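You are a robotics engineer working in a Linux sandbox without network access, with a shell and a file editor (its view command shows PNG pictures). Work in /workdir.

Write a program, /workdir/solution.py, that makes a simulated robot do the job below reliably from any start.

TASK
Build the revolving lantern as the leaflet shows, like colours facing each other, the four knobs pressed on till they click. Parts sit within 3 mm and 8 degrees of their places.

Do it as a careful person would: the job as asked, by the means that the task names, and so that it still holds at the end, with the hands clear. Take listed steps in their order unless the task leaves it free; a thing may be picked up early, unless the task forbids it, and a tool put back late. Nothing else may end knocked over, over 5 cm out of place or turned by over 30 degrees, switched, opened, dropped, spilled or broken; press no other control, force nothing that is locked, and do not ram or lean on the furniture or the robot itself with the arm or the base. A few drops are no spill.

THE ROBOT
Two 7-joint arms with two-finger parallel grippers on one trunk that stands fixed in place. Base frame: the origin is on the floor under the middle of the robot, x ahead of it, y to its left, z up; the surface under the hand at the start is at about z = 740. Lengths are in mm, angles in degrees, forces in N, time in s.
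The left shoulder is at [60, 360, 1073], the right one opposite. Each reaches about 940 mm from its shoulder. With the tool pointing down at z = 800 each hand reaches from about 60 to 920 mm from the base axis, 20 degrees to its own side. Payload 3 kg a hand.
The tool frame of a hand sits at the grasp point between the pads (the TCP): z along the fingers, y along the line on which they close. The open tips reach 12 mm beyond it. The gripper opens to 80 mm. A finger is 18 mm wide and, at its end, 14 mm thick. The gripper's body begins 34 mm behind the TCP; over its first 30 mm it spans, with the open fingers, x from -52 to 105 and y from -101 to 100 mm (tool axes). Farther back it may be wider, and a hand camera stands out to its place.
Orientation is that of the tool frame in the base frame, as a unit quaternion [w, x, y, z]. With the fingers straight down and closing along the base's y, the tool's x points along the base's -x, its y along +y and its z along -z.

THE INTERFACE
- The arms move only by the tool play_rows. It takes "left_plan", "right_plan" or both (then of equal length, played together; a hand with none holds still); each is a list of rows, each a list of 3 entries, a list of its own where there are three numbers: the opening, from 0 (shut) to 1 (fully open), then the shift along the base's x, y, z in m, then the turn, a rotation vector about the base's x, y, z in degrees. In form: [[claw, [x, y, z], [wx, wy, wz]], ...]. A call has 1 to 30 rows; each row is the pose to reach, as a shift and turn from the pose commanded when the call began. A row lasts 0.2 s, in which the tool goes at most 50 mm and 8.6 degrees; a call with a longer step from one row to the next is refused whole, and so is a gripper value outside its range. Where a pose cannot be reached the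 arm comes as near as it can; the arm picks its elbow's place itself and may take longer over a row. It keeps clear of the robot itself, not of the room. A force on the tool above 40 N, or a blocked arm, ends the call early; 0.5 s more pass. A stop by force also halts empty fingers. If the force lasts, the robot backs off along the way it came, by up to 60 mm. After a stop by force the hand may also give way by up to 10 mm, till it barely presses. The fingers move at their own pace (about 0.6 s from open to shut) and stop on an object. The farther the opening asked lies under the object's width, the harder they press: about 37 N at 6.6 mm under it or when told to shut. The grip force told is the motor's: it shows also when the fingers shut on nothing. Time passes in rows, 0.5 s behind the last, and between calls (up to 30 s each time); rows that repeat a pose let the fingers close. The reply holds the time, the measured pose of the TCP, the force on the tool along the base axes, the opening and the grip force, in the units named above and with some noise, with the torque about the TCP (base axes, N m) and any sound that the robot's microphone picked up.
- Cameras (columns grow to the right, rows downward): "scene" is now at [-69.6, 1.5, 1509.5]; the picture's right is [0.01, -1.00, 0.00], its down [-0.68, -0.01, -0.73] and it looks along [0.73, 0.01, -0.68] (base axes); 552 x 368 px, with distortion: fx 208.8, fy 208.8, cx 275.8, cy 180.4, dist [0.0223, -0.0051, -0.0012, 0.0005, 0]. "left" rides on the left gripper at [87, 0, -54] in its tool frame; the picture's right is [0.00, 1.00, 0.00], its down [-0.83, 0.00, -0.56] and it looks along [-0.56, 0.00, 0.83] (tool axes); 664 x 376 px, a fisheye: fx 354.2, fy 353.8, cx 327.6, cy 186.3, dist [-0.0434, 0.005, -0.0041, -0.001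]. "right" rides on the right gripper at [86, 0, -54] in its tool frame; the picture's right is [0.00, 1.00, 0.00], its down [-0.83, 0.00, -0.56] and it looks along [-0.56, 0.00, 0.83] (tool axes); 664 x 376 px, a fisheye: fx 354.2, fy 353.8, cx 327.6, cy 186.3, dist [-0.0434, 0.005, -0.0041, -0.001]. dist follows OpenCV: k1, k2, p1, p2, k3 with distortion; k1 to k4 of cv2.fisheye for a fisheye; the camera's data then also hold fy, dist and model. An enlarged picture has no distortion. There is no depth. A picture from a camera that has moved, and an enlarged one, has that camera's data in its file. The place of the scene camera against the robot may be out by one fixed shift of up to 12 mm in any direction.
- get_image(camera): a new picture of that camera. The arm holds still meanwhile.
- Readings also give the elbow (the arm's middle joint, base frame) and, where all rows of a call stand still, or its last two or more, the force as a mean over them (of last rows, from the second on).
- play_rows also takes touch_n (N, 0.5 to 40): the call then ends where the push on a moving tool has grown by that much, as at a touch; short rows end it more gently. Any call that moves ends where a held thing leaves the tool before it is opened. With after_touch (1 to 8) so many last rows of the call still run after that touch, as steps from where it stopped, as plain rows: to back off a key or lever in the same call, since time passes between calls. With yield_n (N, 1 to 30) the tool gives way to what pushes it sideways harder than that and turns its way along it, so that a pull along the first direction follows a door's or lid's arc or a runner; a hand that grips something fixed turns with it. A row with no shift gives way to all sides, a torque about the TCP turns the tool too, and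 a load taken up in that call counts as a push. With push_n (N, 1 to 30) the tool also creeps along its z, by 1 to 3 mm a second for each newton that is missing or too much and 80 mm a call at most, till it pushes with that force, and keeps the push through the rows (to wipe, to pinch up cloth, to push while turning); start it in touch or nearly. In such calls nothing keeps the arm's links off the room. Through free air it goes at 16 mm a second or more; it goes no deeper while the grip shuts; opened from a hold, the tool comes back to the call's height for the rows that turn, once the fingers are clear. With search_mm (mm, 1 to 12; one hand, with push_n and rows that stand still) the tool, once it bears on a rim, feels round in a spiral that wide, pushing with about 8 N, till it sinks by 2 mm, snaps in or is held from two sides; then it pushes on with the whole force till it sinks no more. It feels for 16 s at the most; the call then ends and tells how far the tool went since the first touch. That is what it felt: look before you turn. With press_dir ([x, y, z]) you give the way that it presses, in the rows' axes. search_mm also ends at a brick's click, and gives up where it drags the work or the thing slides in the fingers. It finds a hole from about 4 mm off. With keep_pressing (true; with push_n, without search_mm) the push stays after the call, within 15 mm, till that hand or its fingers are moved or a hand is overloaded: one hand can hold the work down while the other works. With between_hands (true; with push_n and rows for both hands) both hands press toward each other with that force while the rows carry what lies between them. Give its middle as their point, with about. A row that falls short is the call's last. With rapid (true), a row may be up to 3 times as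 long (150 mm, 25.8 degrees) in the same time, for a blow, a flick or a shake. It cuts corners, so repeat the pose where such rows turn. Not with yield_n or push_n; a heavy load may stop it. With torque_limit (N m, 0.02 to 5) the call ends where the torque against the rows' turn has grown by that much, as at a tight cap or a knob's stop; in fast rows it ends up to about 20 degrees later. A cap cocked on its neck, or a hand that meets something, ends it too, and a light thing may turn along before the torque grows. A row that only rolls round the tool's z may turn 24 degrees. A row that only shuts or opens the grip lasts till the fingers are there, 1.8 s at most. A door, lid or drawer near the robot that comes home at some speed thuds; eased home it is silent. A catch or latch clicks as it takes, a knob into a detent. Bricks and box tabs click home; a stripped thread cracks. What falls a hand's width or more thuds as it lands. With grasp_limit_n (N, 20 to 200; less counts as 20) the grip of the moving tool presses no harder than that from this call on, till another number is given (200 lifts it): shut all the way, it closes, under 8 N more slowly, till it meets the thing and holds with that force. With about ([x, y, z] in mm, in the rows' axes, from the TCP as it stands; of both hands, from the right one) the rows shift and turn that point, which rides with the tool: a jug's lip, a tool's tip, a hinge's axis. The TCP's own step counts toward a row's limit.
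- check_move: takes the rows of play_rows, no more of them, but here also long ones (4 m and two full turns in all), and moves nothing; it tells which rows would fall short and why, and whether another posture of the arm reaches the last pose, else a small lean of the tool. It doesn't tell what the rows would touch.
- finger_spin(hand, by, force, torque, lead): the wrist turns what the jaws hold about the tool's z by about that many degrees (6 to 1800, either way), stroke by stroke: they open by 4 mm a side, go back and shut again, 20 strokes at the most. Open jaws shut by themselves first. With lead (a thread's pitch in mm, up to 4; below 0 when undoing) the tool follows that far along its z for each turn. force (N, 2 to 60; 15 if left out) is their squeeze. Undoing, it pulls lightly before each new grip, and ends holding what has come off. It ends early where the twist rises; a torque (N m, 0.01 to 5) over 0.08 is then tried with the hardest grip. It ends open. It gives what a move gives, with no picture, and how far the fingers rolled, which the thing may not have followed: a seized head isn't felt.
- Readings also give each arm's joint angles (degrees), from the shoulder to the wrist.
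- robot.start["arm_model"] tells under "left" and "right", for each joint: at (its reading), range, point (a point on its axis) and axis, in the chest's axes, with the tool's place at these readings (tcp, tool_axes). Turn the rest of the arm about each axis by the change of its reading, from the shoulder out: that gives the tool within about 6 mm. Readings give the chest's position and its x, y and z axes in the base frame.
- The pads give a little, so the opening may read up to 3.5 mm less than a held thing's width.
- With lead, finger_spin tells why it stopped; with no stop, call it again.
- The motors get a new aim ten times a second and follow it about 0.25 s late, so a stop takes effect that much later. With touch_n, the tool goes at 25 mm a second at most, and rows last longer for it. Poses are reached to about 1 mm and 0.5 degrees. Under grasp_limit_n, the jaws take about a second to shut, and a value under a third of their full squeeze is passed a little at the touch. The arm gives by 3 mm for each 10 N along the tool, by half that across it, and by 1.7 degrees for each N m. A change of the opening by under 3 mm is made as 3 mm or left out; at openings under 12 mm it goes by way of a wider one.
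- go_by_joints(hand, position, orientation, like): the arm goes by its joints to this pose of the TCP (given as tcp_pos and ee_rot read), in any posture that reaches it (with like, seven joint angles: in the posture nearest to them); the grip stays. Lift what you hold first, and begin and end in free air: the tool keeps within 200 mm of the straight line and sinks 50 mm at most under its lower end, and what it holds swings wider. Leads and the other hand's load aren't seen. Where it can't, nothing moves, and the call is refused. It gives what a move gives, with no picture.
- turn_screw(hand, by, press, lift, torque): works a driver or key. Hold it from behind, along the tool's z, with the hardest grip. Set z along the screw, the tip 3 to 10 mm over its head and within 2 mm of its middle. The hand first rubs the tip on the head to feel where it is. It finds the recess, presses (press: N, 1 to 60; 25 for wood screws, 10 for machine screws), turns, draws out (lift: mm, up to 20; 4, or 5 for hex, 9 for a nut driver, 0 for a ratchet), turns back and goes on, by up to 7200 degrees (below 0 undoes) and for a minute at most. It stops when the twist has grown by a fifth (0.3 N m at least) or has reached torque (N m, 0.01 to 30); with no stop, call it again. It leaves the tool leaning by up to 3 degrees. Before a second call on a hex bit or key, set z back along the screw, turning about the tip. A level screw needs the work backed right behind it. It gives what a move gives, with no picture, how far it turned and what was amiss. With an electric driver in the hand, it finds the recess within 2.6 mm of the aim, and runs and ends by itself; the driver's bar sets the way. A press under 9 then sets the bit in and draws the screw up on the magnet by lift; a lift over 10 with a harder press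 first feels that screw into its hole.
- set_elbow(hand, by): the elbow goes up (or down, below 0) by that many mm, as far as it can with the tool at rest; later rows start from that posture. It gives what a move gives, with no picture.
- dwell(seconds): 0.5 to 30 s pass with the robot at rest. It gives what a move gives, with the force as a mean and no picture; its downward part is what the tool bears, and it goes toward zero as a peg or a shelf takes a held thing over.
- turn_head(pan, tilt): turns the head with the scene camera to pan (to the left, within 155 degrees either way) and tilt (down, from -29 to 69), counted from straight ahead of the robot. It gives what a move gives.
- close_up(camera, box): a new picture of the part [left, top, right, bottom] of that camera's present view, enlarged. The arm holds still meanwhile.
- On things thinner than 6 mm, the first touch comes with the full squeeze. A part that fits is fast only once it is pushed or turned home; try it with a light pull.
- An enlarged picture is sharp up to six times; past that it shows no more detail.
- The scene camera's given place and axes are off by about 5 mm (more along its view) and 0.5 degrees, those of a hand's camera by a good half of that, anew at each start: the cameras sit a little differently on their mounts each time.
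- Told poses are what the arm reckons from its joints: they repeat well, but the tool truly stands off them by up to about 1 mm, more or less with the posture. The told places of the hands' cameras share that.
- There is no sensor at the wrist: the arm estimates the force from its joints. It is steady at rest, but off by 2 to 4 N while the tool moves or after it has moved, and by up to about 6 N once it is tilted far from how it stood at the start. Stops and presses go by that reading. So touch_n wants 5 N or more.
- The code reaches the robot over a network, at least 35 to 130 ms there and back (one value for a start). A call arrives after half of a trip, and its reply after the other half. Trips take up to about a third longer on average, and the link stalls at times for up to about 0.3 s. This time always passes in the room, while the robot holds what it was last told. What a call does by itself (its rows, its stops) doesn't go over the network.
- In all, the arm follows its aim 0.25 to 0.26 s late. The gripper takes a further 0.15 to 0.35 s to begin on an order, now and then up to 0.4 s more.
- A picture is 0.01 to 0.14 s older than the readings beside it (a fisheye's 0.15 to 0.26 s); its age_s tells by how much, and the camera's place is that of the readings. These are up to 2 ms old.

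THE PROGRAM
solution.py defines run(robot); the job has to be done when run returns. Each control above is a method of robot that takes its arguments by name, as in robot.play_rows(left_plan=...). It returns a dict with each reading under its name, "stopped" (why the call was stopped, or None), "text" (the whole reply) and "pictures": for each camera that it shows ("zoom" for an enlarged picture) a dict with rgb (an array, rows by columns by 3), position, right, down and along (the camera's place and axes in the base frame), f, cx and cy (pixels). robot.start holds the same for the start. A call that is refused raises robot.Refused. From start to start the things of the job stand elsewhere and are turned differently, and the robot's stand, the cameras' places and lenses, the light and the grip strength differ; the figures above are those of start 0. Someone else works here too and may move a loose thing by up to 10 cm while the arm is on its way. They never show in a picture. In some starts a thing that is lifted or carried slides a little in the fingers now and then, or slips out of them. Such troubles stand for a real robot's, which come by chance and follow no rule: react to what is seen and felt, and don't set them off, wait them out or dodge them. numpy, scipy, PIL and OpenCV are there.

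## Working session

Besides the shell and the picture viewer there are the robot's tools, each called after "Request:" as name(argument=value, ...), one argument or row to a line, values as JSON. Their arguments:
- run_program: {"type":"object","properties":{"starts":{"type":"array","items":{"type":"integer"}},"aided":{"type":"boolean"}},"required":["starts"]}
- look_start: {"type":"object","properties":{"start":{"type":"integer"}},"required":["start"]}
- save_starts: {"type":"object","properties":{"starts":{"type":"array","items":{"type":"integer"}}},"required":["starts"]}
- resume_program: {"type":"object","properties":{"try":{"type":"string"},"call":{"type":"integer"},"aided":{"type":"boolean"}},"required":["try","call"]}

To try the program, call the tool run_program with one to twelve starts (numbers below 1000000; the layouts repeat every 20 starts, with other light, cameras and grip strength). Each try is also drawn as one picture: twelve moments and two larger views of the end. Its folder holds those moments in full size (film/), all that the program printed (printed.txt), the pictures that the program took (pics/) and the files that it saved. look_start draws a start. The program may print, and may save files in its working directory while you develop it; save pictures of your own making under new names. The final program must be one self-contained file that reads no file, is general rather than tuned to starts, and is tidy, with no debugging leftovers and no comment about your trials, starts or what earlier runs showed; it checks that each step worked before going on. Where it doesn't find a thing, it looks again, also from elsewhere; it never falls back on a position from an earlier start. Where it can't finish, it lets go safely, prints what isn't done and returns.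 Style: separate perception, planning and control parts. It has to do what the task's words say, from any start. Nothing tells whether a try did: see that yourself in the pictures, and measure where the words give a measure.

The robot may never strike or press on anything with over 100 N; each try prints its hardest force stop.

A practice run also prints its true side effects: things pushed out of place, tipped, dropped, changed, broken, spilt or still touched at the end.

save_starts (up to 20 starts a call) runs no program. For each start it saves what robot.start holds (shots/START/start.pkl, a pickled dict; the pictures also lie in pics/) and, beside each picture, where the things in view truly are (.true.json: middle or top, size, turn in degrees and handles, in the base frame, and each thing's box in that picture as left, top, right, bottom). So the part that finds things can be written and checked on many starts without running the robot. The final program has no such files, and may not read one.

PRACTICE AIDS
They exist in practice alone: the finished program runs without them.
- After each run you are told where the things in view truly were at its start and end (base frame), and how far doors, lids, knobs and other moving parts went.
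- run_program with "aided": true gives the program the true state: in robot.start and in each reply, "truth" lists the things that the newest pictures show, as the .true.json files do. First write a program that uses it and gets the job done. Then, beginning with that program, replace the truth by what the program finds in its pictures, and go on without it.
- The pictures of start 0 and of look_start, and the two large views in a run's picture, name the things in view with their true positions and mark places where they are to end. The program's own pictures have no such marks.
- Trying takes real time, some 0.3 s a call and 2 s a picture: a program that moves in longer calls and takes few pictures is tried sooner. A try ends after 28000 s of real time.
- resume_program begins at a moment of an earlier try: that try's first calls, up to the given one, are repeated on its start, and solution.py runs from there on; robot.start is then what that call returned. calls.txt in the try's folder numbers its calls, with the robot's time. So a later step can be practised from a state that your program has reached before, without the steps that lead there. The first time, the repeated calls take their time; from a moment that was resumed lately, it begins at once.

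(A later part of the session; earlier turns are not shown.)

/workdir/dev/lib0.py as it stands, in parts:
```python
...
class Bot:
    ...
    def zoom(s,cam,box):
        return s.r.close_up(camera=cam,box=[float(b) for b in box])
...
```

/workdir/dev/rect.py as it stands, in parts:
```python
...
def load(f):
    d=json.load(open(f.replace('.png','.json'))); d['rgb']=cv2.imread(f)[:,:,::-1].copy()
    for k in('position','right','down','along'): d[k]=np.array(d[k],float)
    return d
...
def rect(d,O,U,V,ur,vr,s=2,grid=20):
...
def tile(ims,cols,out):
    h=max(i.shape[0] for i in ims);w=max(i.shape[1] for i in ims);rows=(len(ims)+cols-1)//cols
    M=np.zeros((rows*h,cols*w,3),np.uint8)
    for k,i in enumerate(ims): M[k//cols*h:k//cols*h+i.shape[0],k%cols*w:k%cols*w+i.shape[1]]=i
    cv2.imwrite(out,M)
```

View /tmp/m1.png

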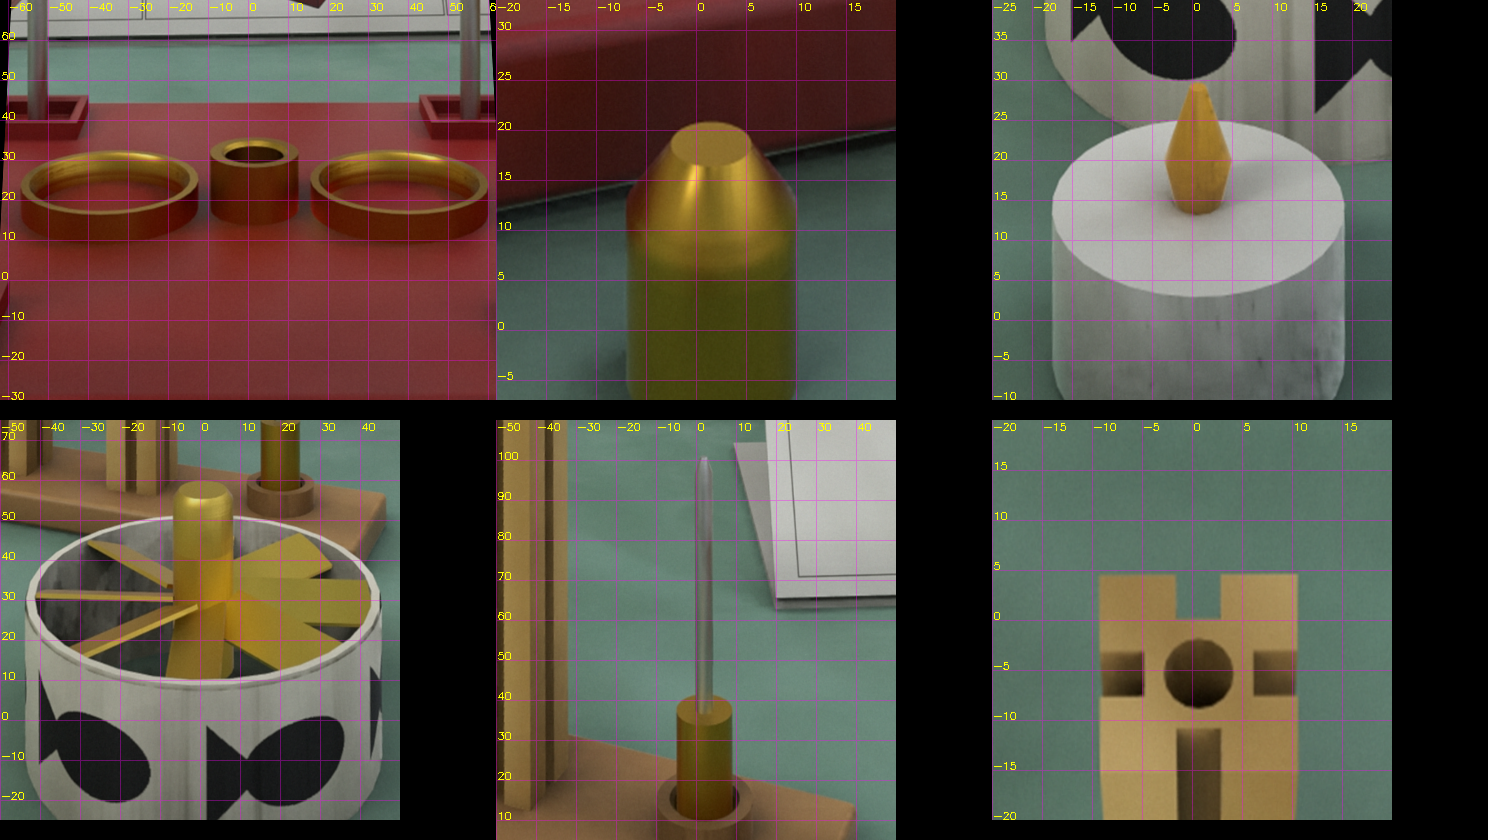

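View /tmp/m2.png

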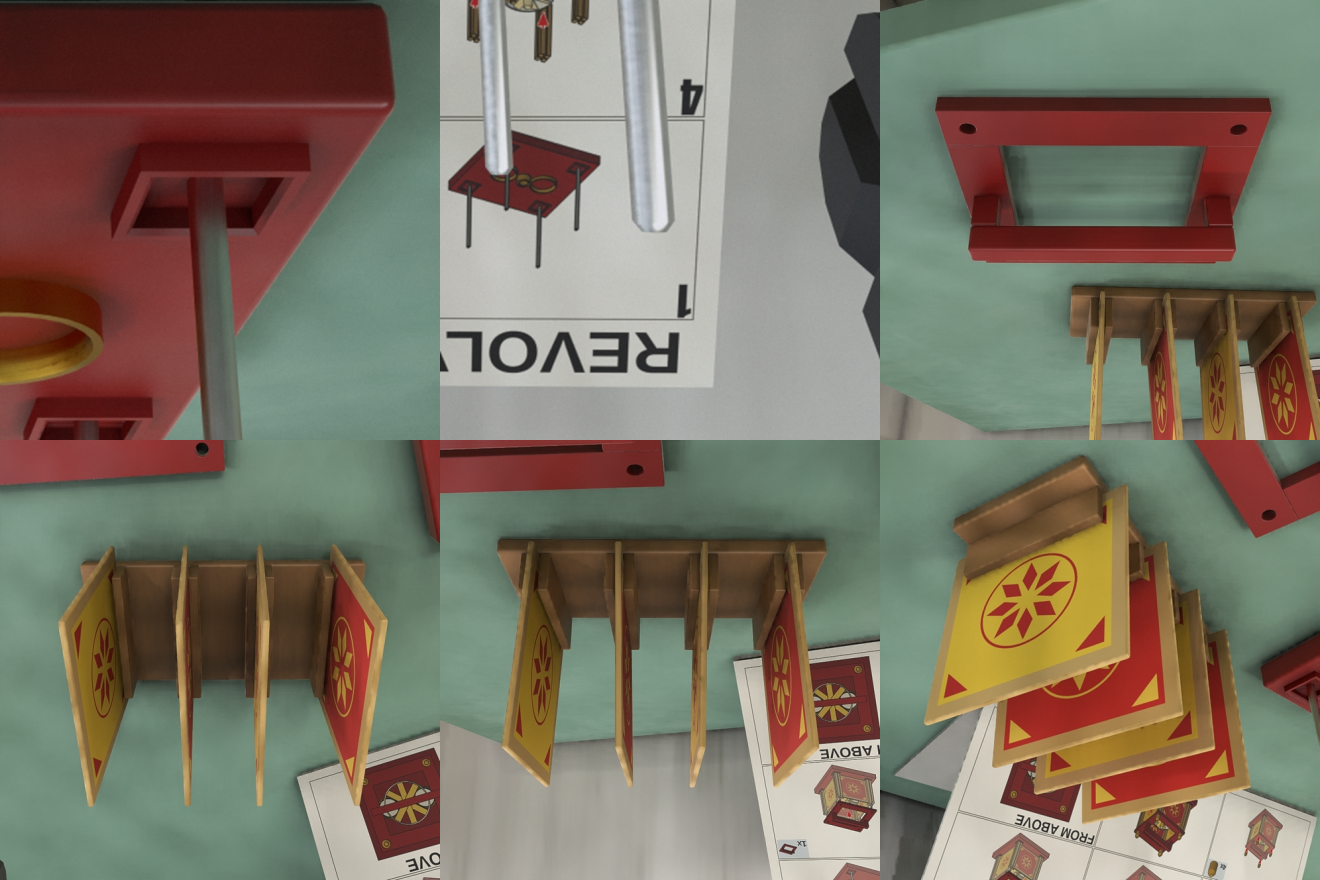

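```bash
mkdir -p /workdir/src; cd /workdir; cat > src/a_geometry.py <<'E'
import itertools
from dataclasses import dataclass, field

import cv2
import numpy as np
from scipy import ndimage
from scipy.spatial.transform import Rotation

# =============================================================================
# Geometry: poses are 4 x 4 matrices, lengths in mm, angles in degrees
# =============================================================================

UP = np.array([0.0, 0.0, 1.0])


def turn(vector):
    return Rotation.from_rotvec(vector, degrees=True).as_matrix()


def turn_between(start, end):
    """The rotation vector, in base axes, that takes one pose's axes to the other's."""
    return Rotation.from_matrix(end[:3, :3] @ start[:3, :3].T).as_rotvec(degrees=True)


def pose(position=(0, 0, 0), yaw=0.0, axes=None):
    matrix = np.eye(4)
    matrix[:3, :3] = turn([0, 0, yaw]) if axes is None else axes
    matrix[:3, 3] = position
    return matrix


def inverse(matrix):
    return pose(-matrix[:3, 3] @ matrix[:3, :3], axes=matrix[:3, :3].T)


def moved(matrix, points):
    return np.asarray(points, float) @ matrix[:3, :3].T + matrix[:3, 3]


def shifted(matrix, shift):
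    return pose(matrix[:3, 3] + shift, axes=matrix[:3, :3])


def raised(matrix, height):
    return shifted(matrix, height * UP)


def small_motion(twist):
    return pose(twist[:3], axes=turn(twist[3:]))


def blend(start, end, share):
    return pose(start[:3, 3] + share * (end[:3, 3] - start[:3, 3]),
                axes=turn(share * turn_between(start, end)) @ start[:3, :3])


def yaw_of(matrix):
    return np.degrees(np.arctan2(matrix[1, 0], matrix[0, 0]))


def tilt_of(matrix):
    return np.degrees(np.arccos(np.clip(matrix[2, 2], -1, 1)))


def wrapped(angle, period=360.0):
    return (angle + period / 2) % period - period / 2


def unit(vectors):
    return vectors / np.maximum(np.linalg.norm(vectors, axis=-1, keepdims=True), 1e-9)


def distance(first, second):
    return float(np.linalg.norm(first[:3, 3] - second[:3, 3]))


def tool_axes(yaw, pitch=0.0):
    """Fingers down, closing level; with pitch they lean toward `yaw`, away from the camera's side."""
    return turn([0, 0, yaw]) @ turn([0, -pitch, 0]) @ np.diag([-1.0, 1.0, -1.0])


class Mesh:
    """Triangles with a material each, and the edges between them."""

    def __init__(self, *pieces):
        corners, triangles, materials = [], [], []
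        for rings, material in pieces:
            count, sides = rings.shape[:2]
            index = sum(map(len, corners)) + np.arange(count * sides).reshape(count, sides)
            after = np.roll(index, -1, axis=1)
            faces = np.concatenate([np.stack([index[:-1], after[:-1], after[1:]], -1),
                                    np.stack([index[:-1], after[1:], index[1:]], -1)]).reshape(-1, 3)
            corners.append(rings.reshape(-1, 3))
            triangles.append(faces)
            materials += [material] * len(faces)
        self.corners = np.concatenate(corners)
        triangles = np.concatenate(triangles)
        a, b, c = self.corners[triangles].transpose(1, 0, 2)
        normals = np.cross(b - a, c - a)
        real = np.linalg.norm(normals, axis=1) > 1e-6
        self.triangles, self.normals = triangles[real], unit(normals[real])
        self.materials = np.array(materials)[real]
        self.edges, self.edge_faces = self._edges()
        self.centre = (self.corners.min(0) + self.corners.max(0)) / 2
        self.radius = np.linalg.norm(self.corners - self.centre, axis=1).max()

    def _edges(self):
        faces_of = {}
        for face, triangle in enumerate(self.triangles):
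            for i, j in itertools.combinations(sorted(triangle), 2):
                faces_of.setdefault((i, j), []).append(face)
        bent = [(edge, faces) for edge, faces in faces_of.items()
                if len(faces) == 2 and self.normals[faces[0]] @ self.normals[faces[1]] < 0.9999]
        return np.array([edge for edge, _ in bent]), np.array([faces for _, faces in bent])


def lathe(profile, material, at=(0, 0, 0), sides=24):
    """A turned piece; the (radius, height) profile runs upward along the outer side."""
    angles = np.arange(sides) * 2 * np.pi / sides
    rings = [np.c_[r * np.cos(angles), r * np.sin(angles), np.full(sides, z)] for r, z in profile]
    return np.array(rings) + at, material


def square_lathe(profile, material, at=(0, 0, 0)):
    rings = [[(h, -h, z), (h, h, z), (-h, h, z), (-h, -h, z)] for h, z in profile]
    return np.array(rings, float) + at, material


def block(low, high, material):
    low, high = np.array(low, float), np.array(high, float)
    rings, _ = square_lathe([(0, -1), (1, -1), (1, 1), (0, 1)], material)
    return rings * (high - low) / 2 + (high + low) / 2, material
E
cat > src/c_vision.py <<'E'


# =============================================================================
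# Perception: pictures, and fitting the parts' shapes to the edges in them
# =============================================================================

def tones(rgb):
    """Two hue features and a faint brightness feature of balanced colours."""
    total = rgb.sum(-1) + 0.08
    return np.stack([(rgb[..., 0] - rgb[..., 1]) / total, (rgb[..., 1] - rgb[..., 2]) / total,
                     0.06 * np.log(total)], -1)


MATERIAL_TONES = tones(np.array(MATERIAL_COLOURS))


class View:
    """An enlarged picture with balanced colours; `camera` has the axes right, down and along."""

    def __init__(self, picture, gains, tool=None):
        self.rgb = np.asarray(picture["rgb"], np.float32)[..., :3] * np.asarray(gains, np.float32) / 255
        self.told = camera_pose(picture)
        self.camera = self.told
        self.focal, self.centre = picture["f"], np.array([picture["cx"], picture["cy"]])
        self.size = np.array(self.rgb.shape[1::-1])
        self.tool = tool

    @property
    def eye(self):
        return self.camera[:3, 3]

    def project(self, points):
        local = moved(inverse(self.camera), points)
        return self.centre + self.focal * local[..., :2] / np.maximum(local[..., 2:], 1.0)

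    def depth(self, points):
        return (points - self.eye) @ self.camera[:3, 2]

    def rays(self, pixels):
        flat = (np.asarray(pixels, float) - self.centre) / self.focal
        return np.concatenate([flat, np.ones_like(flat[..., :1])], -1) @ self.camera[:3, :3].T

    def on_level(self, pixels, height):
        rays = self.rays(pixels)
        return self.eye + rays * (height - self.eye[2]) / np.minimum(rays[..., 2:], -1e-3)

    def shows(self, points, margin=0.0):
        pixels = self.project(points)
        return np.all((pixels >= margin) & (pixels <= self.size - 1 - margin), -1) & (self.depth(points) > 10)

    def colours(self, pixels):
        flat = np.asarray(pixels, np.float32).reshape(len(pixels), -1, 2)
        colours = cv2.remap(self.rgb, flat, None, cv2.INTER_LINEAR, borderMode=cv2.BORDER_REPLICATE)
        return colours.reshape(np.shape(pixels)[:-1] + (3,))


def camera_pose(picture):
    axes = np.array([picture["right"], picture["down"], picture["along"]], float).T
    return pose(picture["position"], axes=Rotation.from_matrix(axes).as_matrix())


class Sight:
    """Casts rays from a view into a list of (mesh, pose)."""

    def __init__(self, view, bodies):
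        self.view = view
        corners = np.concatenate([moved(at, mesh.corners)[mesh.triangles] for mesh, at in bodies])
        normals = np.concatenate([mesh.normals @ at[:3, :3].T for mesh, at in bodies])
        materials = np.concatenate([mesh.materials for mesh, _ in bodies])
        owners = np.concatenate([np.full(len(mesh.triangles), k) for k, (mesh, _) in enumerate(bodies)])
        pixels = view.project(corners)
        offsets = np.einsum("ij,ij->i", corners[:, 0] - view.eye, normals)
        keep = ((offsets < 0) & (view.depth(corners).max(1) > 5)
                & np.all((pixels.max(1) >= 0) & (pixels.min(1) <= view.size), -1))
        spokes = unit(corners[keep] - view.eye)
        self.walls = np.cross(spokes, np.roll(spokes, -1, axis=1)).transpose(1, 2, 0).astype(np.float32)
        self.offsets, self.normals = offsets[keep], normals[keep]
        self.materials, self.owners = materials[keep], owners[keep]

    def cast(self, pixels):
        """Depth, material, normal and body of what each pixel shows; the table where nothing is hit."""
        rays = self.view.rays(pixels)
        count = len(rays)
        depth, material = np.full(count, 1e6), np.full(count, GREEN)
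        normal, owner = np.tile(UP, (count, 1)), np.full(count, -1)
        ray, face = np.nonzero(np.all(rays.astype(np.float32) @ self.walls <= 0, axis=0))
        reach = self.offsets[face] / np.minimum(np.einsum("ij,ij->i", rays[ray], self.normals[face]), -1e-9)
        order = np.argsort(-reach)
        ray, face = ray[order], face[order]
        depth[ray], material[ray] = reach[order], self.materials[face]
        normal[ray], owner[ray] = self.normals[face], self.owners[face]
        return depth, material, normal, owner


class Outline:
    """Points on the edges of a mesh that a view should show, each with the change of tone across it."""

    def __init__(self, view, mesh, at, others=(), count=450):
        self.view = view
        edge, share = self._spread(view, mesh, at, count)
        ends = mesh.corners[mesh.edges[edge]]
        local = ends[:, 0] + share[:, None] * (ends[:, 1] - ends[:, 0])
        points = moved(at, local)
        pixels = view.project(points)
        along = unit(view.project(moved(at, local + 0.1 * unit(ends[:, 1] - ends[:, 0]))) - pixels)
        across = np.c_[-along[:, 1], along[:, 0]]
        sight = Sight(view, [(mesh, at)] + list(others))
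        _, near_material, near_normal, near_owner = sight.cast(pixels - 1.2 * across)
        _, far_material, far_normal, far_owner = sight.cast(pixels + 1.2 * across)
        visible = (sight.cast(pixels)[0] > view.depth(points) - 1.0) & ((near_owner == 0) | (far_owner == 0))
        for side in (-7, 7):
            visible &= sight.cast(pixels + side * across)[1] != BLACK
        contrast = MATERIAL_TONES[far_material] - MATERIAL_TONES[near_material]
        coloured = (np.linalg.norm(contrast, axis=1) > 0.07) & (near_material != STEEL) & (far_material != STEEL)
        shaded = (near_material != far_material) | (np.einsum("ij,ij->i", near_normal, far_normal) < 0.7)
        keep = visible & (coloured | shaded) & view.shows(points, 6)
        self.edge, self.share = edge[keep], share[keep]
        self.local, self.pixels = local[keep], pixels[keep]
        self.along, self.across = along[keep], across[keep]
        self.contrast, self.coloured = contrast[keep], coloured[keep]
        self.points = points[keep]
        self.scale = view.focal / view.depth(self.points)

    @staticmethod
    def _spread(view, mesh, at, count):
        """Evenly spaced places on the silhouette and on the sharp edges that face the camera."""
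        ends = mesh.corners[mesh.edges]
        normals = mesh.normals[mesh.edge_faces]
        facing = np.einsum("ikj,ij->ik", normals, moved(inverse(at), view.eye) - ends[:, 0]) > 0
        sharp = np.einsum("ij,ij->i", normals[:, 0], normals[:, 1]) < 0.7
        chosen = np.flatnonzero((facing[:, 0] != facing[:, 1]) | (sharp & facing[:, 0]))
        pixels = np.clip(view.project(moved(at, ends[chosen])), -view.size, 2 * view.size)
        lengths = np.linalg.norm(pixels[:, 1] - pixels[:, 0], axis=1) + 1e-6
        marks = np.cumsum(lengths)
        places = np.arange(2.0, marks[-1], max(3.0, marks[-1] / (2 * count)))
        which = np.searchsorted(marks, places)
        return chosen[which], 1 - (marks[which] - places) / lengths[which]

    def __len__(self):
        return len(self.pixels)

    def scan(self, reach):
        """Measures, out to `reach` mm across every point, how much the picture looks like its edge."""
        half = int(np.clip(reach * self.scale.max(), 4, 160)) + 4
        self.offsets = np.arange(-half, half + 1.0)
        self.reach = np.clip(reach * self.scale, 3, half - 4)
        grid = (self.pixels[:, None, None] + self.offsets[:, None, None] * self.across[:, None, None]
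                + np.arange(-2.0, 3)[:, None] * self.along[:, None, None])
        colours = self.view.colours(grid).mean(2)
        change = ndimage.gaussian_filter1d(tones(colours), 1.3, axis=1, order=1) * 4.5
        size = np.linalg.norm(self.contrast, axis=1)[:, None]
        by_hue = np.einsum("ijk,ik->ij", change, unit(self.contrast)) / np.maximum(size, 0.07)
        by_shade = np.linalg.norm(change * [1, 1, 3], axis=2) / 0.1
        self.response = np.where(self.coloured[:, None], by_hue, by_shade).clip(0)
        self.slope = np.linalg.norm(ndimage.gaussian_filter1d(colours, 1.0, axis=1, order=1), axis=2)
        return self

    def matches(self):
        """Where each edge was found, in pixels, and how far that is to be trusted."""
        rows = np.arange(len(self))
        peak = self.response >= ndimage.maximum_filter1d(self.response, 3, axis=1)
        away = np.abs(self.offsets) / self.reach[:, None]
        merit = np.where(peak & (away <= 1), np.minimum(self.response, 0.8) * (1 - 0.6 * away), 0)
        best = merit.argmax(1).clip(2, len(self.offsets) - 3)
        trust = np.where(merit.max(1) > 0, np.clip((self.response[rows, best] - 0.2) / 0.3, 0, 1), 0)
        best = best - 1 + self.slope[rows[:, None], best[:, None] + [-1, 0, 1]].argmax(1)
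        before, here, after = (self.slope[rows, best + step] for step in (-1, 0, 1))
        finer = np.clip(0.5 * (after - before) / np.maximum(2 * here - before - after, 1e-6), -0.7, 0.7)
        found = self.pixels + (self.offsets[best] + finer)[:, None] * self.across
        return found, trust * np.where(self.coloured, 1.0, 0.4)

    def misses(self, at, found):
        return np.einsum("ij,ij->i", found - self.view.project(moved(at, self.local)), self.across)

    def levers(self, frame):
        """How many pixels each edge moves per mm and degree that the mesh moves in `frame`."""
        view = self.view
        slant = np.einsum("ij,ij->i", self.across, (self.pixels - view.centre) / view.focal)
        push = self.scale[:, None] * np.c_[self.across, -slant] @ view.camera[:3, :3].T
        moment = np.radians(np.cross(self.points - frame[:3, 3], push))
        return np.c_[push @ frame[:3, :3], moment @ frame[:3, :3]]


def firm_weights(outline, misses, trust, tolerance):
    """Least-squares weights that ignore edges found farther off than about `tolerance` mm."""
    limit = np.maximum(tolerance * outline.scale, 1.0)
    noise = np.hypot(0.5, 0.05 * outline.scale)
    return trust / (1 + (misses / limit) ** 2) ** 2 / noise ** 2 * min(1.0, 40 / len(outline))


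@dataclass
class Fit:
    at: np.ndarray
    support: float
    spread: np.ndarray


def best_twist(outlines, frame, spread, generator):
    """Searches the motions within `spread` for the one that lays the most edges on strong responses."""
    levers = [outline.levers(frame) for outline in outlines]
    centres, width = np.zeros((1, 6)), spread.copy()
    for _ in range(5):
        twists = np.concatenate([centres, centres[generator.integers(len(centres), size=700)]
                                 + generator.normal(size=(700, 6)) * width])
        scores = -0.004 * np.sum((twists / spread) ** 2, axis=1)
        for outline, lever in zip(outlines, levers):
            blur = max(0.3 * np.median(np.linalg.norm(lever * width, axis=1)), 0.6)
            weight = np.where(outline.coloured, 1.0, 0.3)
            merit = ndimage.maximum_filter1d(np.minimum(outline.response, 0.7), 2 * int(blur) + 1, axis=1)
            merit = ndimage.gaussian_filter1d(merit, blur / 2, axis=1) * (weight / weight.sum())[:, None]
            columns = np.rint(twists @ lever.T - outline.offsets[0]).astype(int).clip(0, len(outline.offsets) - 1)
            scores += merit[np.arange(len(outline)), columns].sum(1) / len(outlines)
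        centres, width = twists[np.argsort(-scores)[:25]], width * 0.5
    return centres[0]


def fit_pose(views, mesh, guess, spread, frame=None, others=lambda view: ()):
    """Fits a mesh to the views. `spread` tells how far it may have moved along and about `frame`'s axes."""
    frame = pose(guess[:3, 3]) if frame is None else frame
    spread = np.maximum(np.array(spread, float), 1e-3)
    leeway = max(spread[:3].max(), np.radians(spread[3:].max()) * mesh.radius)
    twist, information, support = np.zeros(6), np.diag(spread ** -2.0), 0.0
    generator = np.random.default_rng(0)

    def placed():
        return frame @ small_motion(twist) @ inverse(frame) @ guess

    def scanned(reach):
        outlines = [Outline(view, mesh, placed(), others(view)) for view in views]
        return [outline.scan(reach) for outline in outlines if len(outline) >= 12]

    share = 1.0
    while share == 1.0 or share * leeway > 1.5:
        outlines = scanned(3 * leeway * share)
        if not outlines:
            return Fit(guess, 0.0, spread)
        twist += best_twist(outlines, frame @ small_motion(twist), spread * share, generator)
        share *= 0.3
    for reach in (1.6, 0.9, 0.6):
        outlines = scanned(reach)
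        if not outlines:
            return Fit(guess, 0.0, spread)
        matches = [outline.matches() for outline in outlines]
        levers = [outline.levers(frame @ small_motion(twist)) for outline in outlines]
        for _ in range(4):
            information, pull, agreed = np.diag(spread ** -2.0), -twist / spread ** 2, []
            for outline, (found, trust), lever in zip(outlines, matches, levers):
                misses = outline.misses(placed(), found)
                weights = firm_weights(outline, misses, trust, 0.4 * reach)
                information += lever.T @ (weights[:, None] * lever)
                pull += lever.T @ (weights * misses)
                close = np.abs(misses) < np.maximum(0.5 * outline.scale, 1.3)
                agreed.append((close & (trust > 0.1))[outline.coloured])
            twist += np.linalg.solve(information, pull)
        agreed = np.concatenate(agreed)
        support = agreed.sum() / max(len(agreed), 20)
    return Fit(placed(), float(support), np.sqrt(np.diag(np.linalg.inv(information))))
E
python3 - <<'E'
import sys,glob; sys.path.insert(0,'dev')
from rect import *
F=sorted(glob.glob('runs/005_start0/pics/*zoom.png'))
D=[load(f) for f in F]
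def m(k,x,y,r=3): return (D[k]['rgb'][y-r:y+r,x-r:x+r].reshape(-1,3).mean(0)/255).round(2)
print('table',m(22,100,100),m(9,80,500),m(19,100,600),m(10,60,60))
print('red base',m(7,300,400),m(7,300,80),'top',m(19,330,185))
print('knob',m(9,330,200),m(9,330,420),m(9,330,480))
print('light',m(10,330,200),m(10,250,400))
print('post',m(17,290,380),m(17,290,200))
print('rack',m(21,330,300),'yellow',m(23,120,330), 'red',m(23,330,400),'frame',m(23,370,130,1))
tile([cv2.resize(D[k]['rgb'][:,:,::-1],(440,440),interpolation=cv2.INTER_AREA) for k in (18,20,12)],3,'/tmp/m1.png')
E
```

```text
table [0.39 0.48 0.42] [0.27 0.11 0.09] [0.44 0.55 0.47] [0.34 0.44 0.4 ]
red base [0.31 0.16 0.14] [0.3  0.1  0.09] top [0.51 0.17 0.16]
knob [0.26 0.25 0.06] [0.46 0.34 0.16] [0.24 0.1  0.09]
light [0.47 0.48 0.46] [0.44 0.44 0.4 ]
post [0.36 0.47 0.41] [0.59 0.48 0.28]
rack [0.26 0.19 0.12] yellow [0.76 0.65 0.21] red [0.62 0.15 0.12] frame [0.6  0.49 0.29]
```

View /tmp/m1.png

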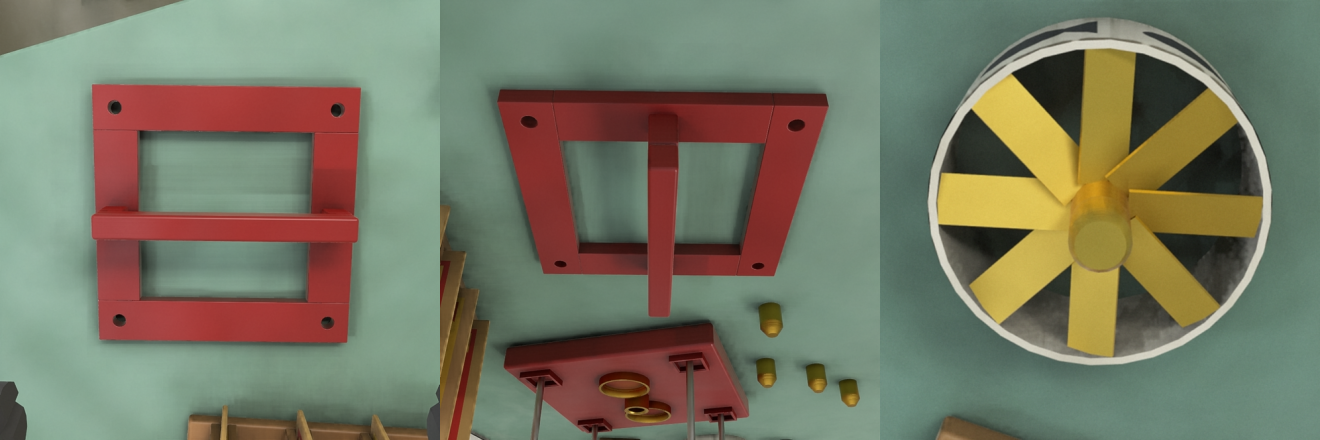

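```bash
cd /workdir; cat > dev/mat.py <<'E'
GREEN, RED, WOOD, BRASS, WHITE, STEEL, BLACK, BROWN, YELLOW, DARK = range(10)
MATERIAL_COLOURS = [(0.39, 0.50, 0.43), (0.46, 0.15, 0.14), (0.55, 0.45, 0.26), (0.38, 0.31, 0.10),
                    (0.62, 0.62, 0.60), (0.45, 0.45, 0.45), (0.12, 0.12, 0.12), (0.36, 0.25, 0.15),
                    (0.68, 0.57, 0.18), (0.14, 0.11, 0.09)]
E
cat > dev/dims.py <<'E'
import sys,glob,json
exec(open('src/a_geometry.py').read()); exec(open('dev/mat.py').read()); exec(open('src/c_vision.py').read())
sys.path.insert(0,'dev'); import rect
np.set_printoptions(precision=2,suppress=True,linewidth=160)
F=sorted(glob.glob('runs/005_start0/pics/*zoom.png'))
V=[View(rect.load(f),(1,1,1)) for f in F]
C4=[(1,1),(-1,1),(-1,-1),(1,-1)]
def base(d):
    H=d['H'];b=d['bev'];w=d['w']
    P=[square_lathe([(0,0),(w-b,0),(w-.3*b,.3*b),(w,b),(w,H-b),(w-.3*b,H-.3*b),(w-b,H),(0,H)],RED)]
    for i,j in C4:
        at=(i*d['s'],j*d['s'],0)
        P.append(square_lathe([(d['so'],H),(d['so'],d['sh']),(d['si'],d['sh']),(11,d['sh']-1),(11,H)],RED,at))
        P.append(lathe([(d['rr'],H),(d['rr'],d['rh']-1.5),(1.7,d['rh']),(0,d['rh'])],STEEL,at,12))
    for j in(1,-1):
        at=(0,j*d['ry'],0)
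        P.append(lathe([(d['ro'],H),(d['ro'],d['rz'])],RED,at)); P.append(lathe([(d['ro'],d['rz']),(d['ri'],d['rz'])],BRASS,at)); P.append(lathe([(d['ri'],d['rz']),(d['ri'],H)],RED,at))
    P.append(lathe([(d['co'],H),(d['co'],d['cz'])],RED)); P.append(lathe([(d['co'],d['cz']),(d['ci'],d['cz'])],BRASS)); P.append(lathe([(d['ci'],d['cz']),(d['ci'],H)],DARK))
    return Mesh(*P)
def knob(d): return Mesh(lathe([(0,0),(d['r'],0),(d['r'],d['h']),(d['r2'],d['H']),(0,d['H'])],BRASS))
def light(d): return Mesh(lathe([(0,0),(d['r'],0),(d['r'],d['h']),(0,d['h'])],WHITE),lathe([(3,d['h']),(d['fr'],d['fz']),(1,d['H']),(0,d['H'])],BRASS,sides=12))
def wheel(d): return Mesh(lathe([(d['ri'],0),(d['r'],0),(d['r'],d['h']),(d['ri'],d['h'])],WHITE),lathe([(d['ri'],d['h']),(d['ri'],0)],DARK),lathe([(d['hr'],30),(d['hr'],d['H']-3),(5,d['H']),(0,d['H'])],YELLOW))
def spindle(d): return Mesh(lathe([(0,0),(d['r'],0),(d['r'],d['h']),(0,d['h'])],BRASS),lathe([(d['n'],d['h']),(d['n'],d['H']-6),(.7,d['H']),(0,d['H'])],STEEL,sides=12))
def post(d):
    g,w,H=d['g'],d['w'],d['H']
    return Mesh(*[block((min(i*g,i*w),min(j*g,j*w),0),(max(i*g,i*w),max(j*g,j*w),H),WOOD) for i,j in C4],block((-d['c'],-d['c'],0),(d['c'],d['c'],H),WOOD),lathe([(d['r'],H+.05),(0,H+.05)],DARK,sides=16))
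def top(d):
    w,i,t=d['w'],d['i'],d['t']
    return Mesh(square_lathe([(i,0),(w,0),(w,t),(i,t),(i,0)],RED),block((-d['hw'],-d['hl'],d['hz']),(d['hw'],d['hl'],d['H']),RED),
      block((-d['hw'],d['pi'],t),(d['hw'],d['hl'],d['hz']),RED),block((-d['hw'],-d['hl'],t),(d['hw'],-d['pi'],d['hz']),RED),*[lathe([(d['r'],t+.05),(0,t+.05)],DARK,(a*d['s'],b*d['s'],0),16) for a,b in C4])
def panel(d):
    w,t,f=d['w'],d['t'],d['f']
    return Mesh(block((-w,-t,0),(w,t,d['H']),WOOD),block((-f,-t-.05,d['H']/2-f),(f,t+.05,d['H']/2+f),RED))
def solve(build,d,free,at,views,spread,mount,free_mount=False,others=(),nuis=(.3,.3,.3,.03,.03,.03),pre=None):
    d=dict(d); N=np.zeros((len(views),6)); mount=mount.copy()
    def setc():
        for v,n in zip(views,N): v.camera=v.told@small_motion(mount+n)
    setc()
    if pre: at=fit_pose(views,build(d),at,pre,others=lambda v:others).at
    for reach in ((8,5,4) if free_mount else ())+(3,2.5,2,1.5,1.2,1,.8,.6,.6):
        mesh=build(d); O=[Outline(v,mesh,at,others,900).scan(reach) for v in views]; M=[o.matches() for o in O]
        K=len(free); n=12+K+6*len(views)
        sig=np.r_[spread,([3,3,3,.3,.3,.3] if free_mount else [1e-4]*6),[1.5 if reach<=2.5 else 1e-3]*K,np.tile(nuis,len(views))]
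        A=np.diag(sig**-2.);b=np.zeros(n)
        if free_mount: b[6:12]=-mount/sig[6:12]**2
        b[12+K:]=-N.ravel()/sig[12+K:]**2
        dm=[build({**d,k:d[k]+.01}) for k in free]
        rms=[]
        for k,(o,(f,t)) in enumerate(zip(O,M)):
            r=o.misses(at,f);w=firm_weights(o,r,t,.4*reach)*5
            J=np.zeros((len(o),n));J[:,:6]=o.levers(pose(at[:3,3]));J[:,6:12]=-o.levers(o.view.camera);J[:,12+K+6*k:18+K+6*k]=J[:,6:12]
            for j,m2 in enumerate(dm):
                e=m2.corners[mesh.edges[o.edge]];L=e[:,0]+o.share[:,None]*(e[:,1]-e[:,0])
                J[:,12+j]=np.einsum('ij,ij->i',o.view.project(moved(at,L))-o.pixels,o.across)/.01
            A+=J.T@(w[:,None]*J);b+=J.T@(w*r); rms.append(np.sqrt((w*r*r).sum()/w.sum()))
        x=np.linalg.solve(A,b)
        at=pose(at[:3,3]+x[:3],axes=turn(x[3:6])@at[:3,:3]);mount+=x[6:12];N+=x[12+K:].reshape(-1,6)
        for j,k in enumerate(free): d[k]+=x[12+j]
        setc()
    s=np.sqrt(np.diag(np.linalg.inv(A)))
    print(build.__name__,at[:3,3],'yaw %.2f tilt %.2f'%(yaw_of(at),tilt_of(at)),'mount',mount,'rms',np.array(rms))
    print('   ',' '.join('%s=%.2f(%.2f)'%(k,d[k],s[12+j]) for j,k in enumerate(free)))
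    if free_mount: print(N)
    return d,at,mount,O
def draw(o,size=500):
    im=np.ascontiguousarray((o.view.rgb[:,:,::-1]*255).clip(0,255).astype(np.uint8))
    for p,c in zip(o.pixels,o.coloured): cv2.circle(im,(int(p[0]*16),int(p[1]*16)),12,(255,255,0) if c else (255,0,255),-1,cv2.LINE_AA,4)
    return cv2.resize(im,(size,size),interpolation=cv2.INTER_AREA)
if __name__=='__main__':
    d0=dict(H=20,bev=2,w=90,s=65,so=14,si=12,sh=26,rr=3,rh=167,ry=36,ro=22,ri=19.7,rz=27,co=11,ci=7.7,cz=35)
    fl=[10,10,.5,.05,.05,3]
    d,at,mount,O=solve(base,d0,[k for k in d0 if k not in('w',)],pose((743,8,740)),V[:9],fl,np.array([0,-3.,0,0,0,0]),True)
    ims=[draw(O[k]) for k in(1,5,6)]
    R=[]
    for b,dd,p,vs in [(knob,dict(r=8.5,h=15.5,r2=4.2,H=23),pose((624,14,740)),[9]),(light,dict(r=18,h=18,fr=4,fz=24,H=34),pose((636,271,740)),[10]),
        (wheel,dict(r=42.5,ri=40.5,h=36,hr=7,H=62),pose((721,254,740)),[11,12]),(spindle,dict(r=7,h=29,n=2,H=93),pose((836,227,752)),[13,14,16]),
        (post,dict(g=2.2,w=10,H=124,c=5.5,r=3.5),pose((876,327,752),-22),[14,15,16,17])]:
        _,_,_,O=solve(b,dd,list(dd),p,[V[k] for k in vs],[2,2,.1,.05,.05,2 if b is post else .001],mount,pre=[2,2,.1,.05,.05,2 if b is post else .001]); ims.append(draw(O[0]))
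    dd=dict(w=78,i=52,t=8,hw=7,hl=70,hz=30,H=44,pi=56,r=4.3,s=65)
    _,_,mr,O=solve(top,dd,list(dd)[1:],pose((649,-246,740),-16),V[18:21],fl,np.zeros(6),True,pre=[4,4,3,.1,.1,2]); ims.append(draw(O[1]))
    dd=dict(w=58,t=1.5,f=51,H=116)
    solve(panel,dd,list(dd),pose((869,-161,750),-20),V[21:23],[2,2,.5,2,2,2],mr,pre=[2,2,.5,2,2,2])
    rect.tile(ims,3,'/tmp/m1.png')
E
time python3 dev/dims.py
```

```text
base [742.99   7.94 741.54] yaw -0.16 tilt 0.17 mount [ 0.94  1.81 -3.29 -0.24  0.04  0.26] rms [0.33 0.33 0.31 0.45 0.51 0.34 0.28 0.55 0.37]
    H=19.14(0.18) bev=1.32(0.13) s=65.57(0.02) so=13.74(0.02) si=11.64(0.03) sh=24.43(0.12) rr=3.11(0.01) rh=172.76(0.26) ry=36.33(0.05) ro=22.18(0.05) ri=19.87(0.31) rz=27.00(1.50) co=11.07(0.05) ci=6.69(0.36) cz=35.00(1.50)
[[-0.07  0.14 -0.02 -0.02 -0.02  0.01]
 [ 0.01  0.22 -0.03 -0.02  0.01  0.  ]
 [ 0.22 -0.13  0.01 -0.    0.03  0.01]
 [-0.35 -0.07  0.19  0.01 -0.03 -0.01]
 [-0.22  0.23 -0.13 -0.02 -0.01  0.  ]
 [ 0.07 -0.05 -0.36 -0.    0.01 -0.  ]
 [ 0.11 -0.21  0.14  0.02 -0.   -0.01]
 [ 0.12 -0.15  0.13  0.03  0.01  0.01]
 [ 0.13  0.03  0.04 -0.    0.01 -0.  ]]
knob [621.6   14.4  740.14] yaw -0.00 tilt 0.07 mount [ 0.94  1.81 -3.29 -0.24  0.04  0.26] rms [0.54]
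    r=8.45(0.02) h=17.18(0.07) r2=4.04(0.04) H=23.13(0.07)
light [634.63 271.44 740.17] yaw 0.00 tilt 0.40 mount [ 0.94  1.81 -3.29 -0.24  0.04  0.26] rms [0.64]
    r=18.25(0.04) h=19.12(0.05) fr=4.18(0.03) fz=24.22(0.10) H=33.26(0.09)
wheel [718.84 254.77 740.45] yaw 0.00 tilt 0.16 mount [ 0.94  1.81 -3.29 -0.24  0.04  0.26] rms [0.62 0.64]
    r=44.01(0.05) ri=41.49(0.16) h=37.76(0.06) hr=7.44(0.03) H=61.41(0.10)
spindle [836.18 226.01 752.76] yaw -0.00 tilt 0.32 mount [ 0.94  1.81 -3.29 -0.24  0.04  0.26] rms [0.34 0.23 0.42]
    r=6.98(0.02) h=27.47(0.25) n=2.22(0.02) H=91.49(0.26)
post [875.34 327.77 752.43] yaw -21.96 tilt 0.28 mount [ 0.94  1.81 -3.29 -0.24  0.04  0.26] rms [0.18 0.14 0.14 0.17]
    g=2.28(0.01) w=10.08(0.01) H=124.04(0.27) c=5.57(0.03) r=3.50(1.50)
top [ 649.3  -245.26  739.45] yaw -16.72 tilt 0.13 mount [-0.16 -0.74  4.97 -0.1  -0.15 -0.02] rms [0.23 0.23 0.18]
    i=52.15(0.03) t=8.47(0.05) hw=6.78(0.03) hl=71.56(0.06) hz=28.59(0.07) H=43.57(0.09) pi=55.81(0.18) r=4.30(1.50) s=65.00(1.50)
[[-0.48  0.27 -0.52  0.02 -0.03  0.  ]
 [ 0.24  0.06  0.03 -0.03  0.    0.01]
 [ 0.24 -0.33  0.54  0.02  0.03 -0.01]]
panel [ 867.85 -162.29  753.4 ] yaw -19.63 tilt 1.62 mount [-0.16 -0.74  4.97 -0.1  -0.15 -0.02] rms [0.17 0.3 ]
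    w=57.27(0.14) t=1.58(0.03) f=49.89(0.12) H=114.74(0.27)
real	0m6.139s
user	0m10.767s
sys	0m0.196s
```

View /tmp/m1.png

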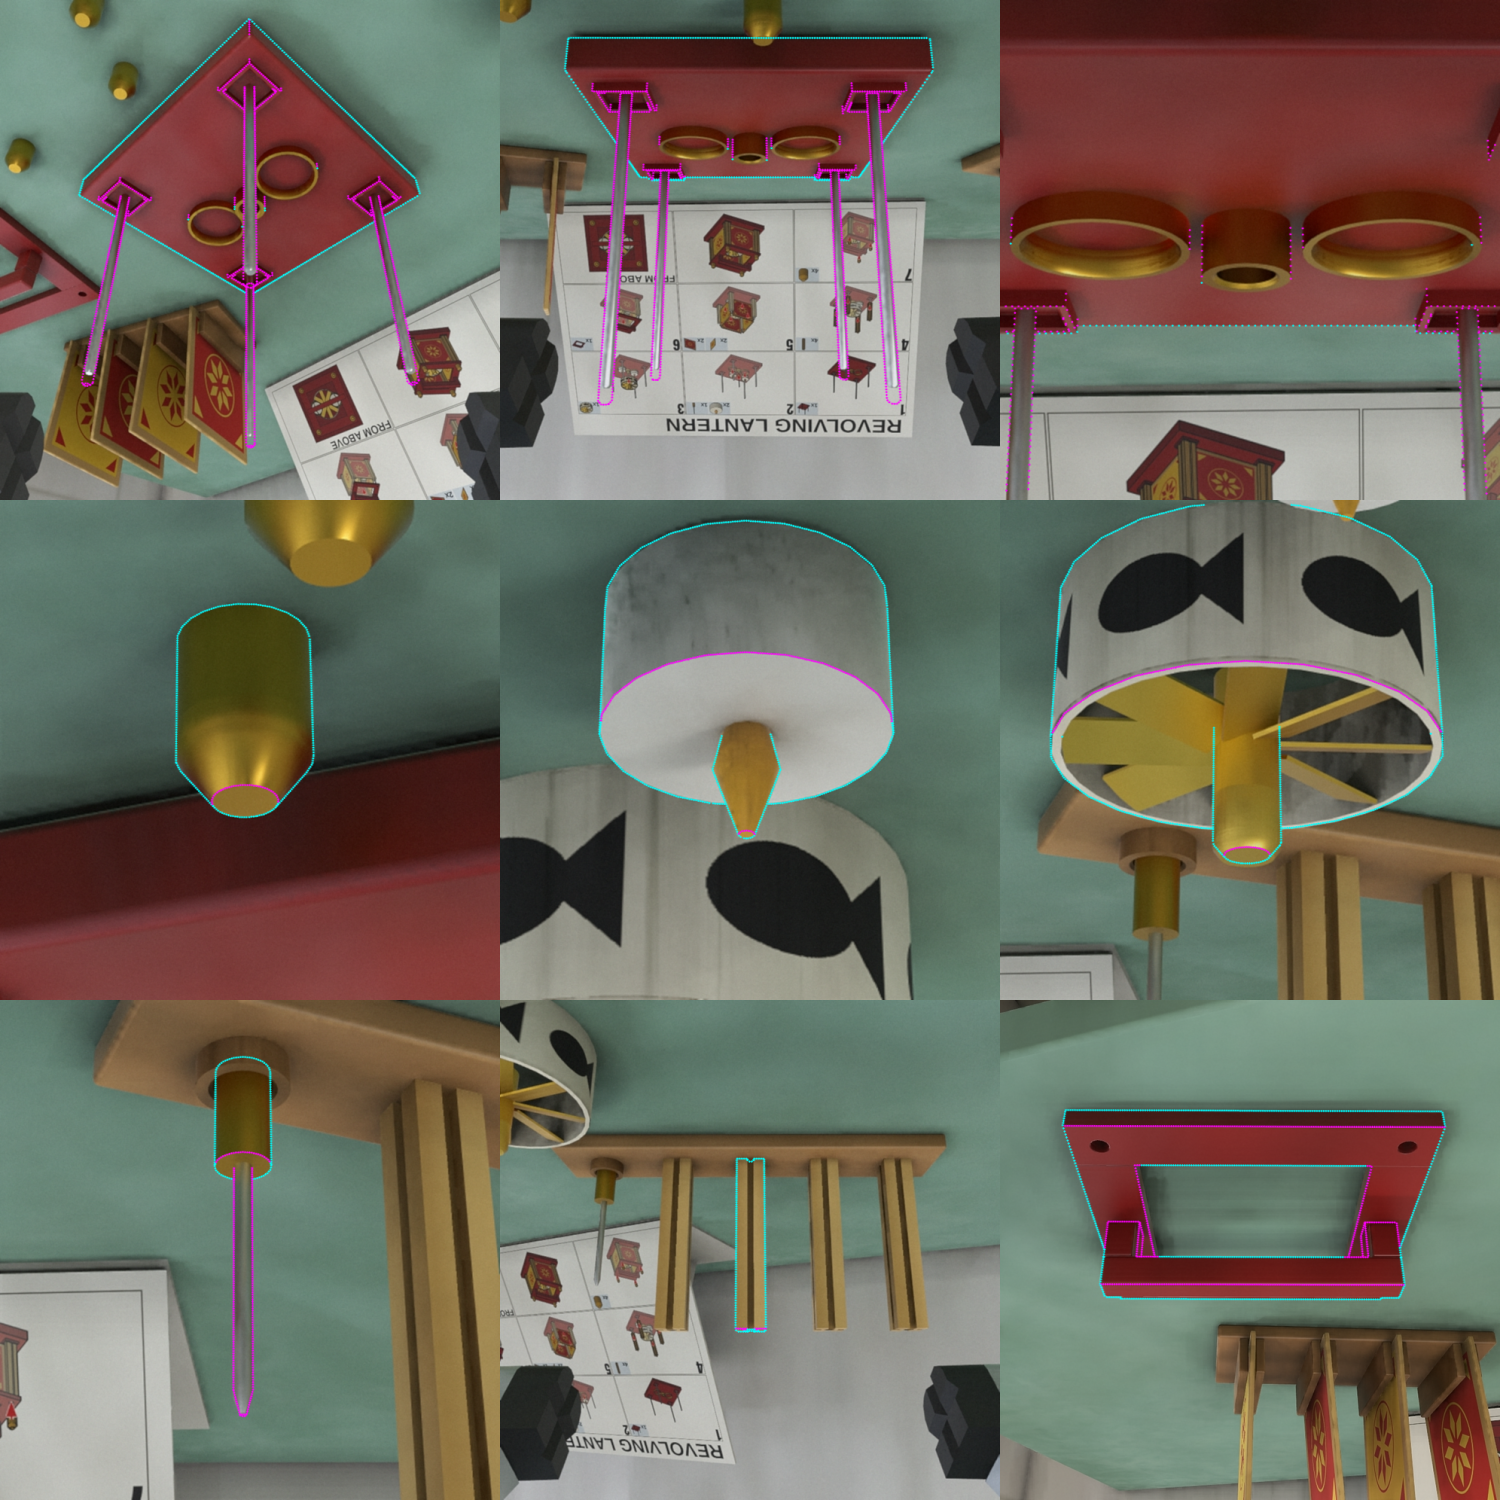

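```bash
cd /workdir; python3 - <<'E'
s=open('src/a_geometry.py').read()
old=s[s.index("        bent = [(edge"):s.index("def lathe")]
new='''        bent = [(edge, (faces[0], faces[-1])) for edge, faces in faces_of.items()
                if len(faces) == 1 or self.normals[faces[0]] @ self.normals[faces[1]] < 0.9999]
        return np.array([edge for edge, _ in bent]), np.array([faces for _, faces in bent])


'''
open('src/a_geometry.py','w').write(s.replace(old,new))
s=open('src/c_vision.py').read()
s=s.replace('''normals[:, 0], normals[:, 1]) < 0.7
''','''normals[:, 0], normals[:, 1]) < 0.7
        sharp |= mesh.edge_faces[:, 0] == mesh.edge_faces[:, 1]
''')
open('src/c_vision.py','w').write(s)
s=open('dev/dims.py').read()
s=s.replace("[k for k in d0 if k not in('w',)]","[k for k in d0 if k not in('rh',)]").replace("fl=[10,10,.5,.05,.05,3]","fl=[10,10,.1,.02,.02,3]").replace("np.array([0,-3.,0,0,0,0])","np.array([1,3.,-2,0,0,0])").replace("H=20,bev=2,","H=20,bev=1.5,").replace("so=14,si=12,sh=26","so=13.7,si=11.6,sh=25.5").replace("[k for k in d0 if k not in('rh',)]","list(d0)").replace("((8,5,4) if free_mount else ())","((5,4,3) if free_mount else ())").replace("list(dd)[1:]","list(dd)").replace("[1.5 if reach<=2.5 else 1e-3]","[.7 if reach<=2.5 else 1e-3]")
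open('dev/dims.py','w').write(s)
E
python3 dev/dims.py | grep -v '^ \[\|^\[\['
```

```text
base [742.86   7.64 741.13] yaw 0.11 tilt 0.16 mount [ 0.43  2.27 -8.51 -0.26  0.09  0.05] rms [0.37 0.39 0.36 0.36 0.36 0.41 0.37 0.74 0.69]
    H=19.88(0.08) bev=1.79(0.08) w=91.21(0.19) s=66.38(0.14) so=13.86(0.04) si=11.73(0.05) sh=25.08(0.08) rr=2.74(0.01) rh=168.42(0.36) ry=36.74(0.08) ro=22.58(0.05) ri=20.20(0.05) rz=27.13(0.08) co=11.30(0.05) ci=6.86(0.12) cz=34.29(0.10)
knob [621.45  14.06 740.43] yaw -0.00 tilt 0.18 mount [ 0.43  2.27 -8.51 -0.26  0.09  0.05] rms [0.54]
    r=8.63(0.02) h=17.56(0.07) r2=4.13(0.04) H=23.60(0.07)
light [634.28 271.09 740.46] yaw 0.00 tilt 0.38 mount [ 0.43  2.27 -8.51 -0.26  0.09  0.05] rms [0.65]
    r=18.61(0.04) h=19.46(0.05) fr=4.28(0.03) fz=24.64(0.11) H=33.96(0.09)
wheel [718.93 253.12 740.12] yaw -0.00 tilt 0.72 mount [ 0.43  2.27 -8.51 -0.26  0.09  0.05] rms [0.61 0.74]
    r=43.85(0.06) ri=41.71(0.06) h=38.41(0.07) hr=7.14(0.07) H=62.85(0.14)
spindle [834.23 225.56 752.44] yaw 0.00 tilt 0.27 mount [ 0.43  2.27 -8.51 -0.26  0.09  0.05] rms [0.36 0.3  0.4 ]
    r=7.04(0.02) h=29.73(0.29) n=2.24(0.02) H=93.83(0.24)
post [875.27 327.32 752.87] yaw -21.82 tilt 0.20 mount [ 0.43  2.27 -8.51 -0.26  0.09  0.05] rms [0.27 0.28 0.2  0.24]
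    g=2.32(0.02) w=10.23(0.02) H=125.10(0.26) c=5.65(0.03) r=3.44(0.05)
top [ 649.57 -245.16  739.34] yaw -16.71 tilt 0.11 mount [-0.19 -0.43 -1.56 -0.1  -0.14 -0.03] rms [0.26 0.25 0.19]
    w=79.54(0.29) i=53.19(0.20) t=8.65(0.06) hw=6.92(0.04) hl=73.00(0.28) hz=29.16(0.13) H=44.25(0.18) pi=56.89(0.27) r=4.07(0.07) s=66.46(0.25)
panel [ 872.08 -161.32  754.36] yaw -19.59 tilt 1.66 mount [-0.19 -0.43 -1.56 -0.1  -0.14 -0.03] rms [0.27 0.34]
    w=56.54(0.21) t=1.63(0.03) f=48.99(0.17) H=113.75(0.33)
```

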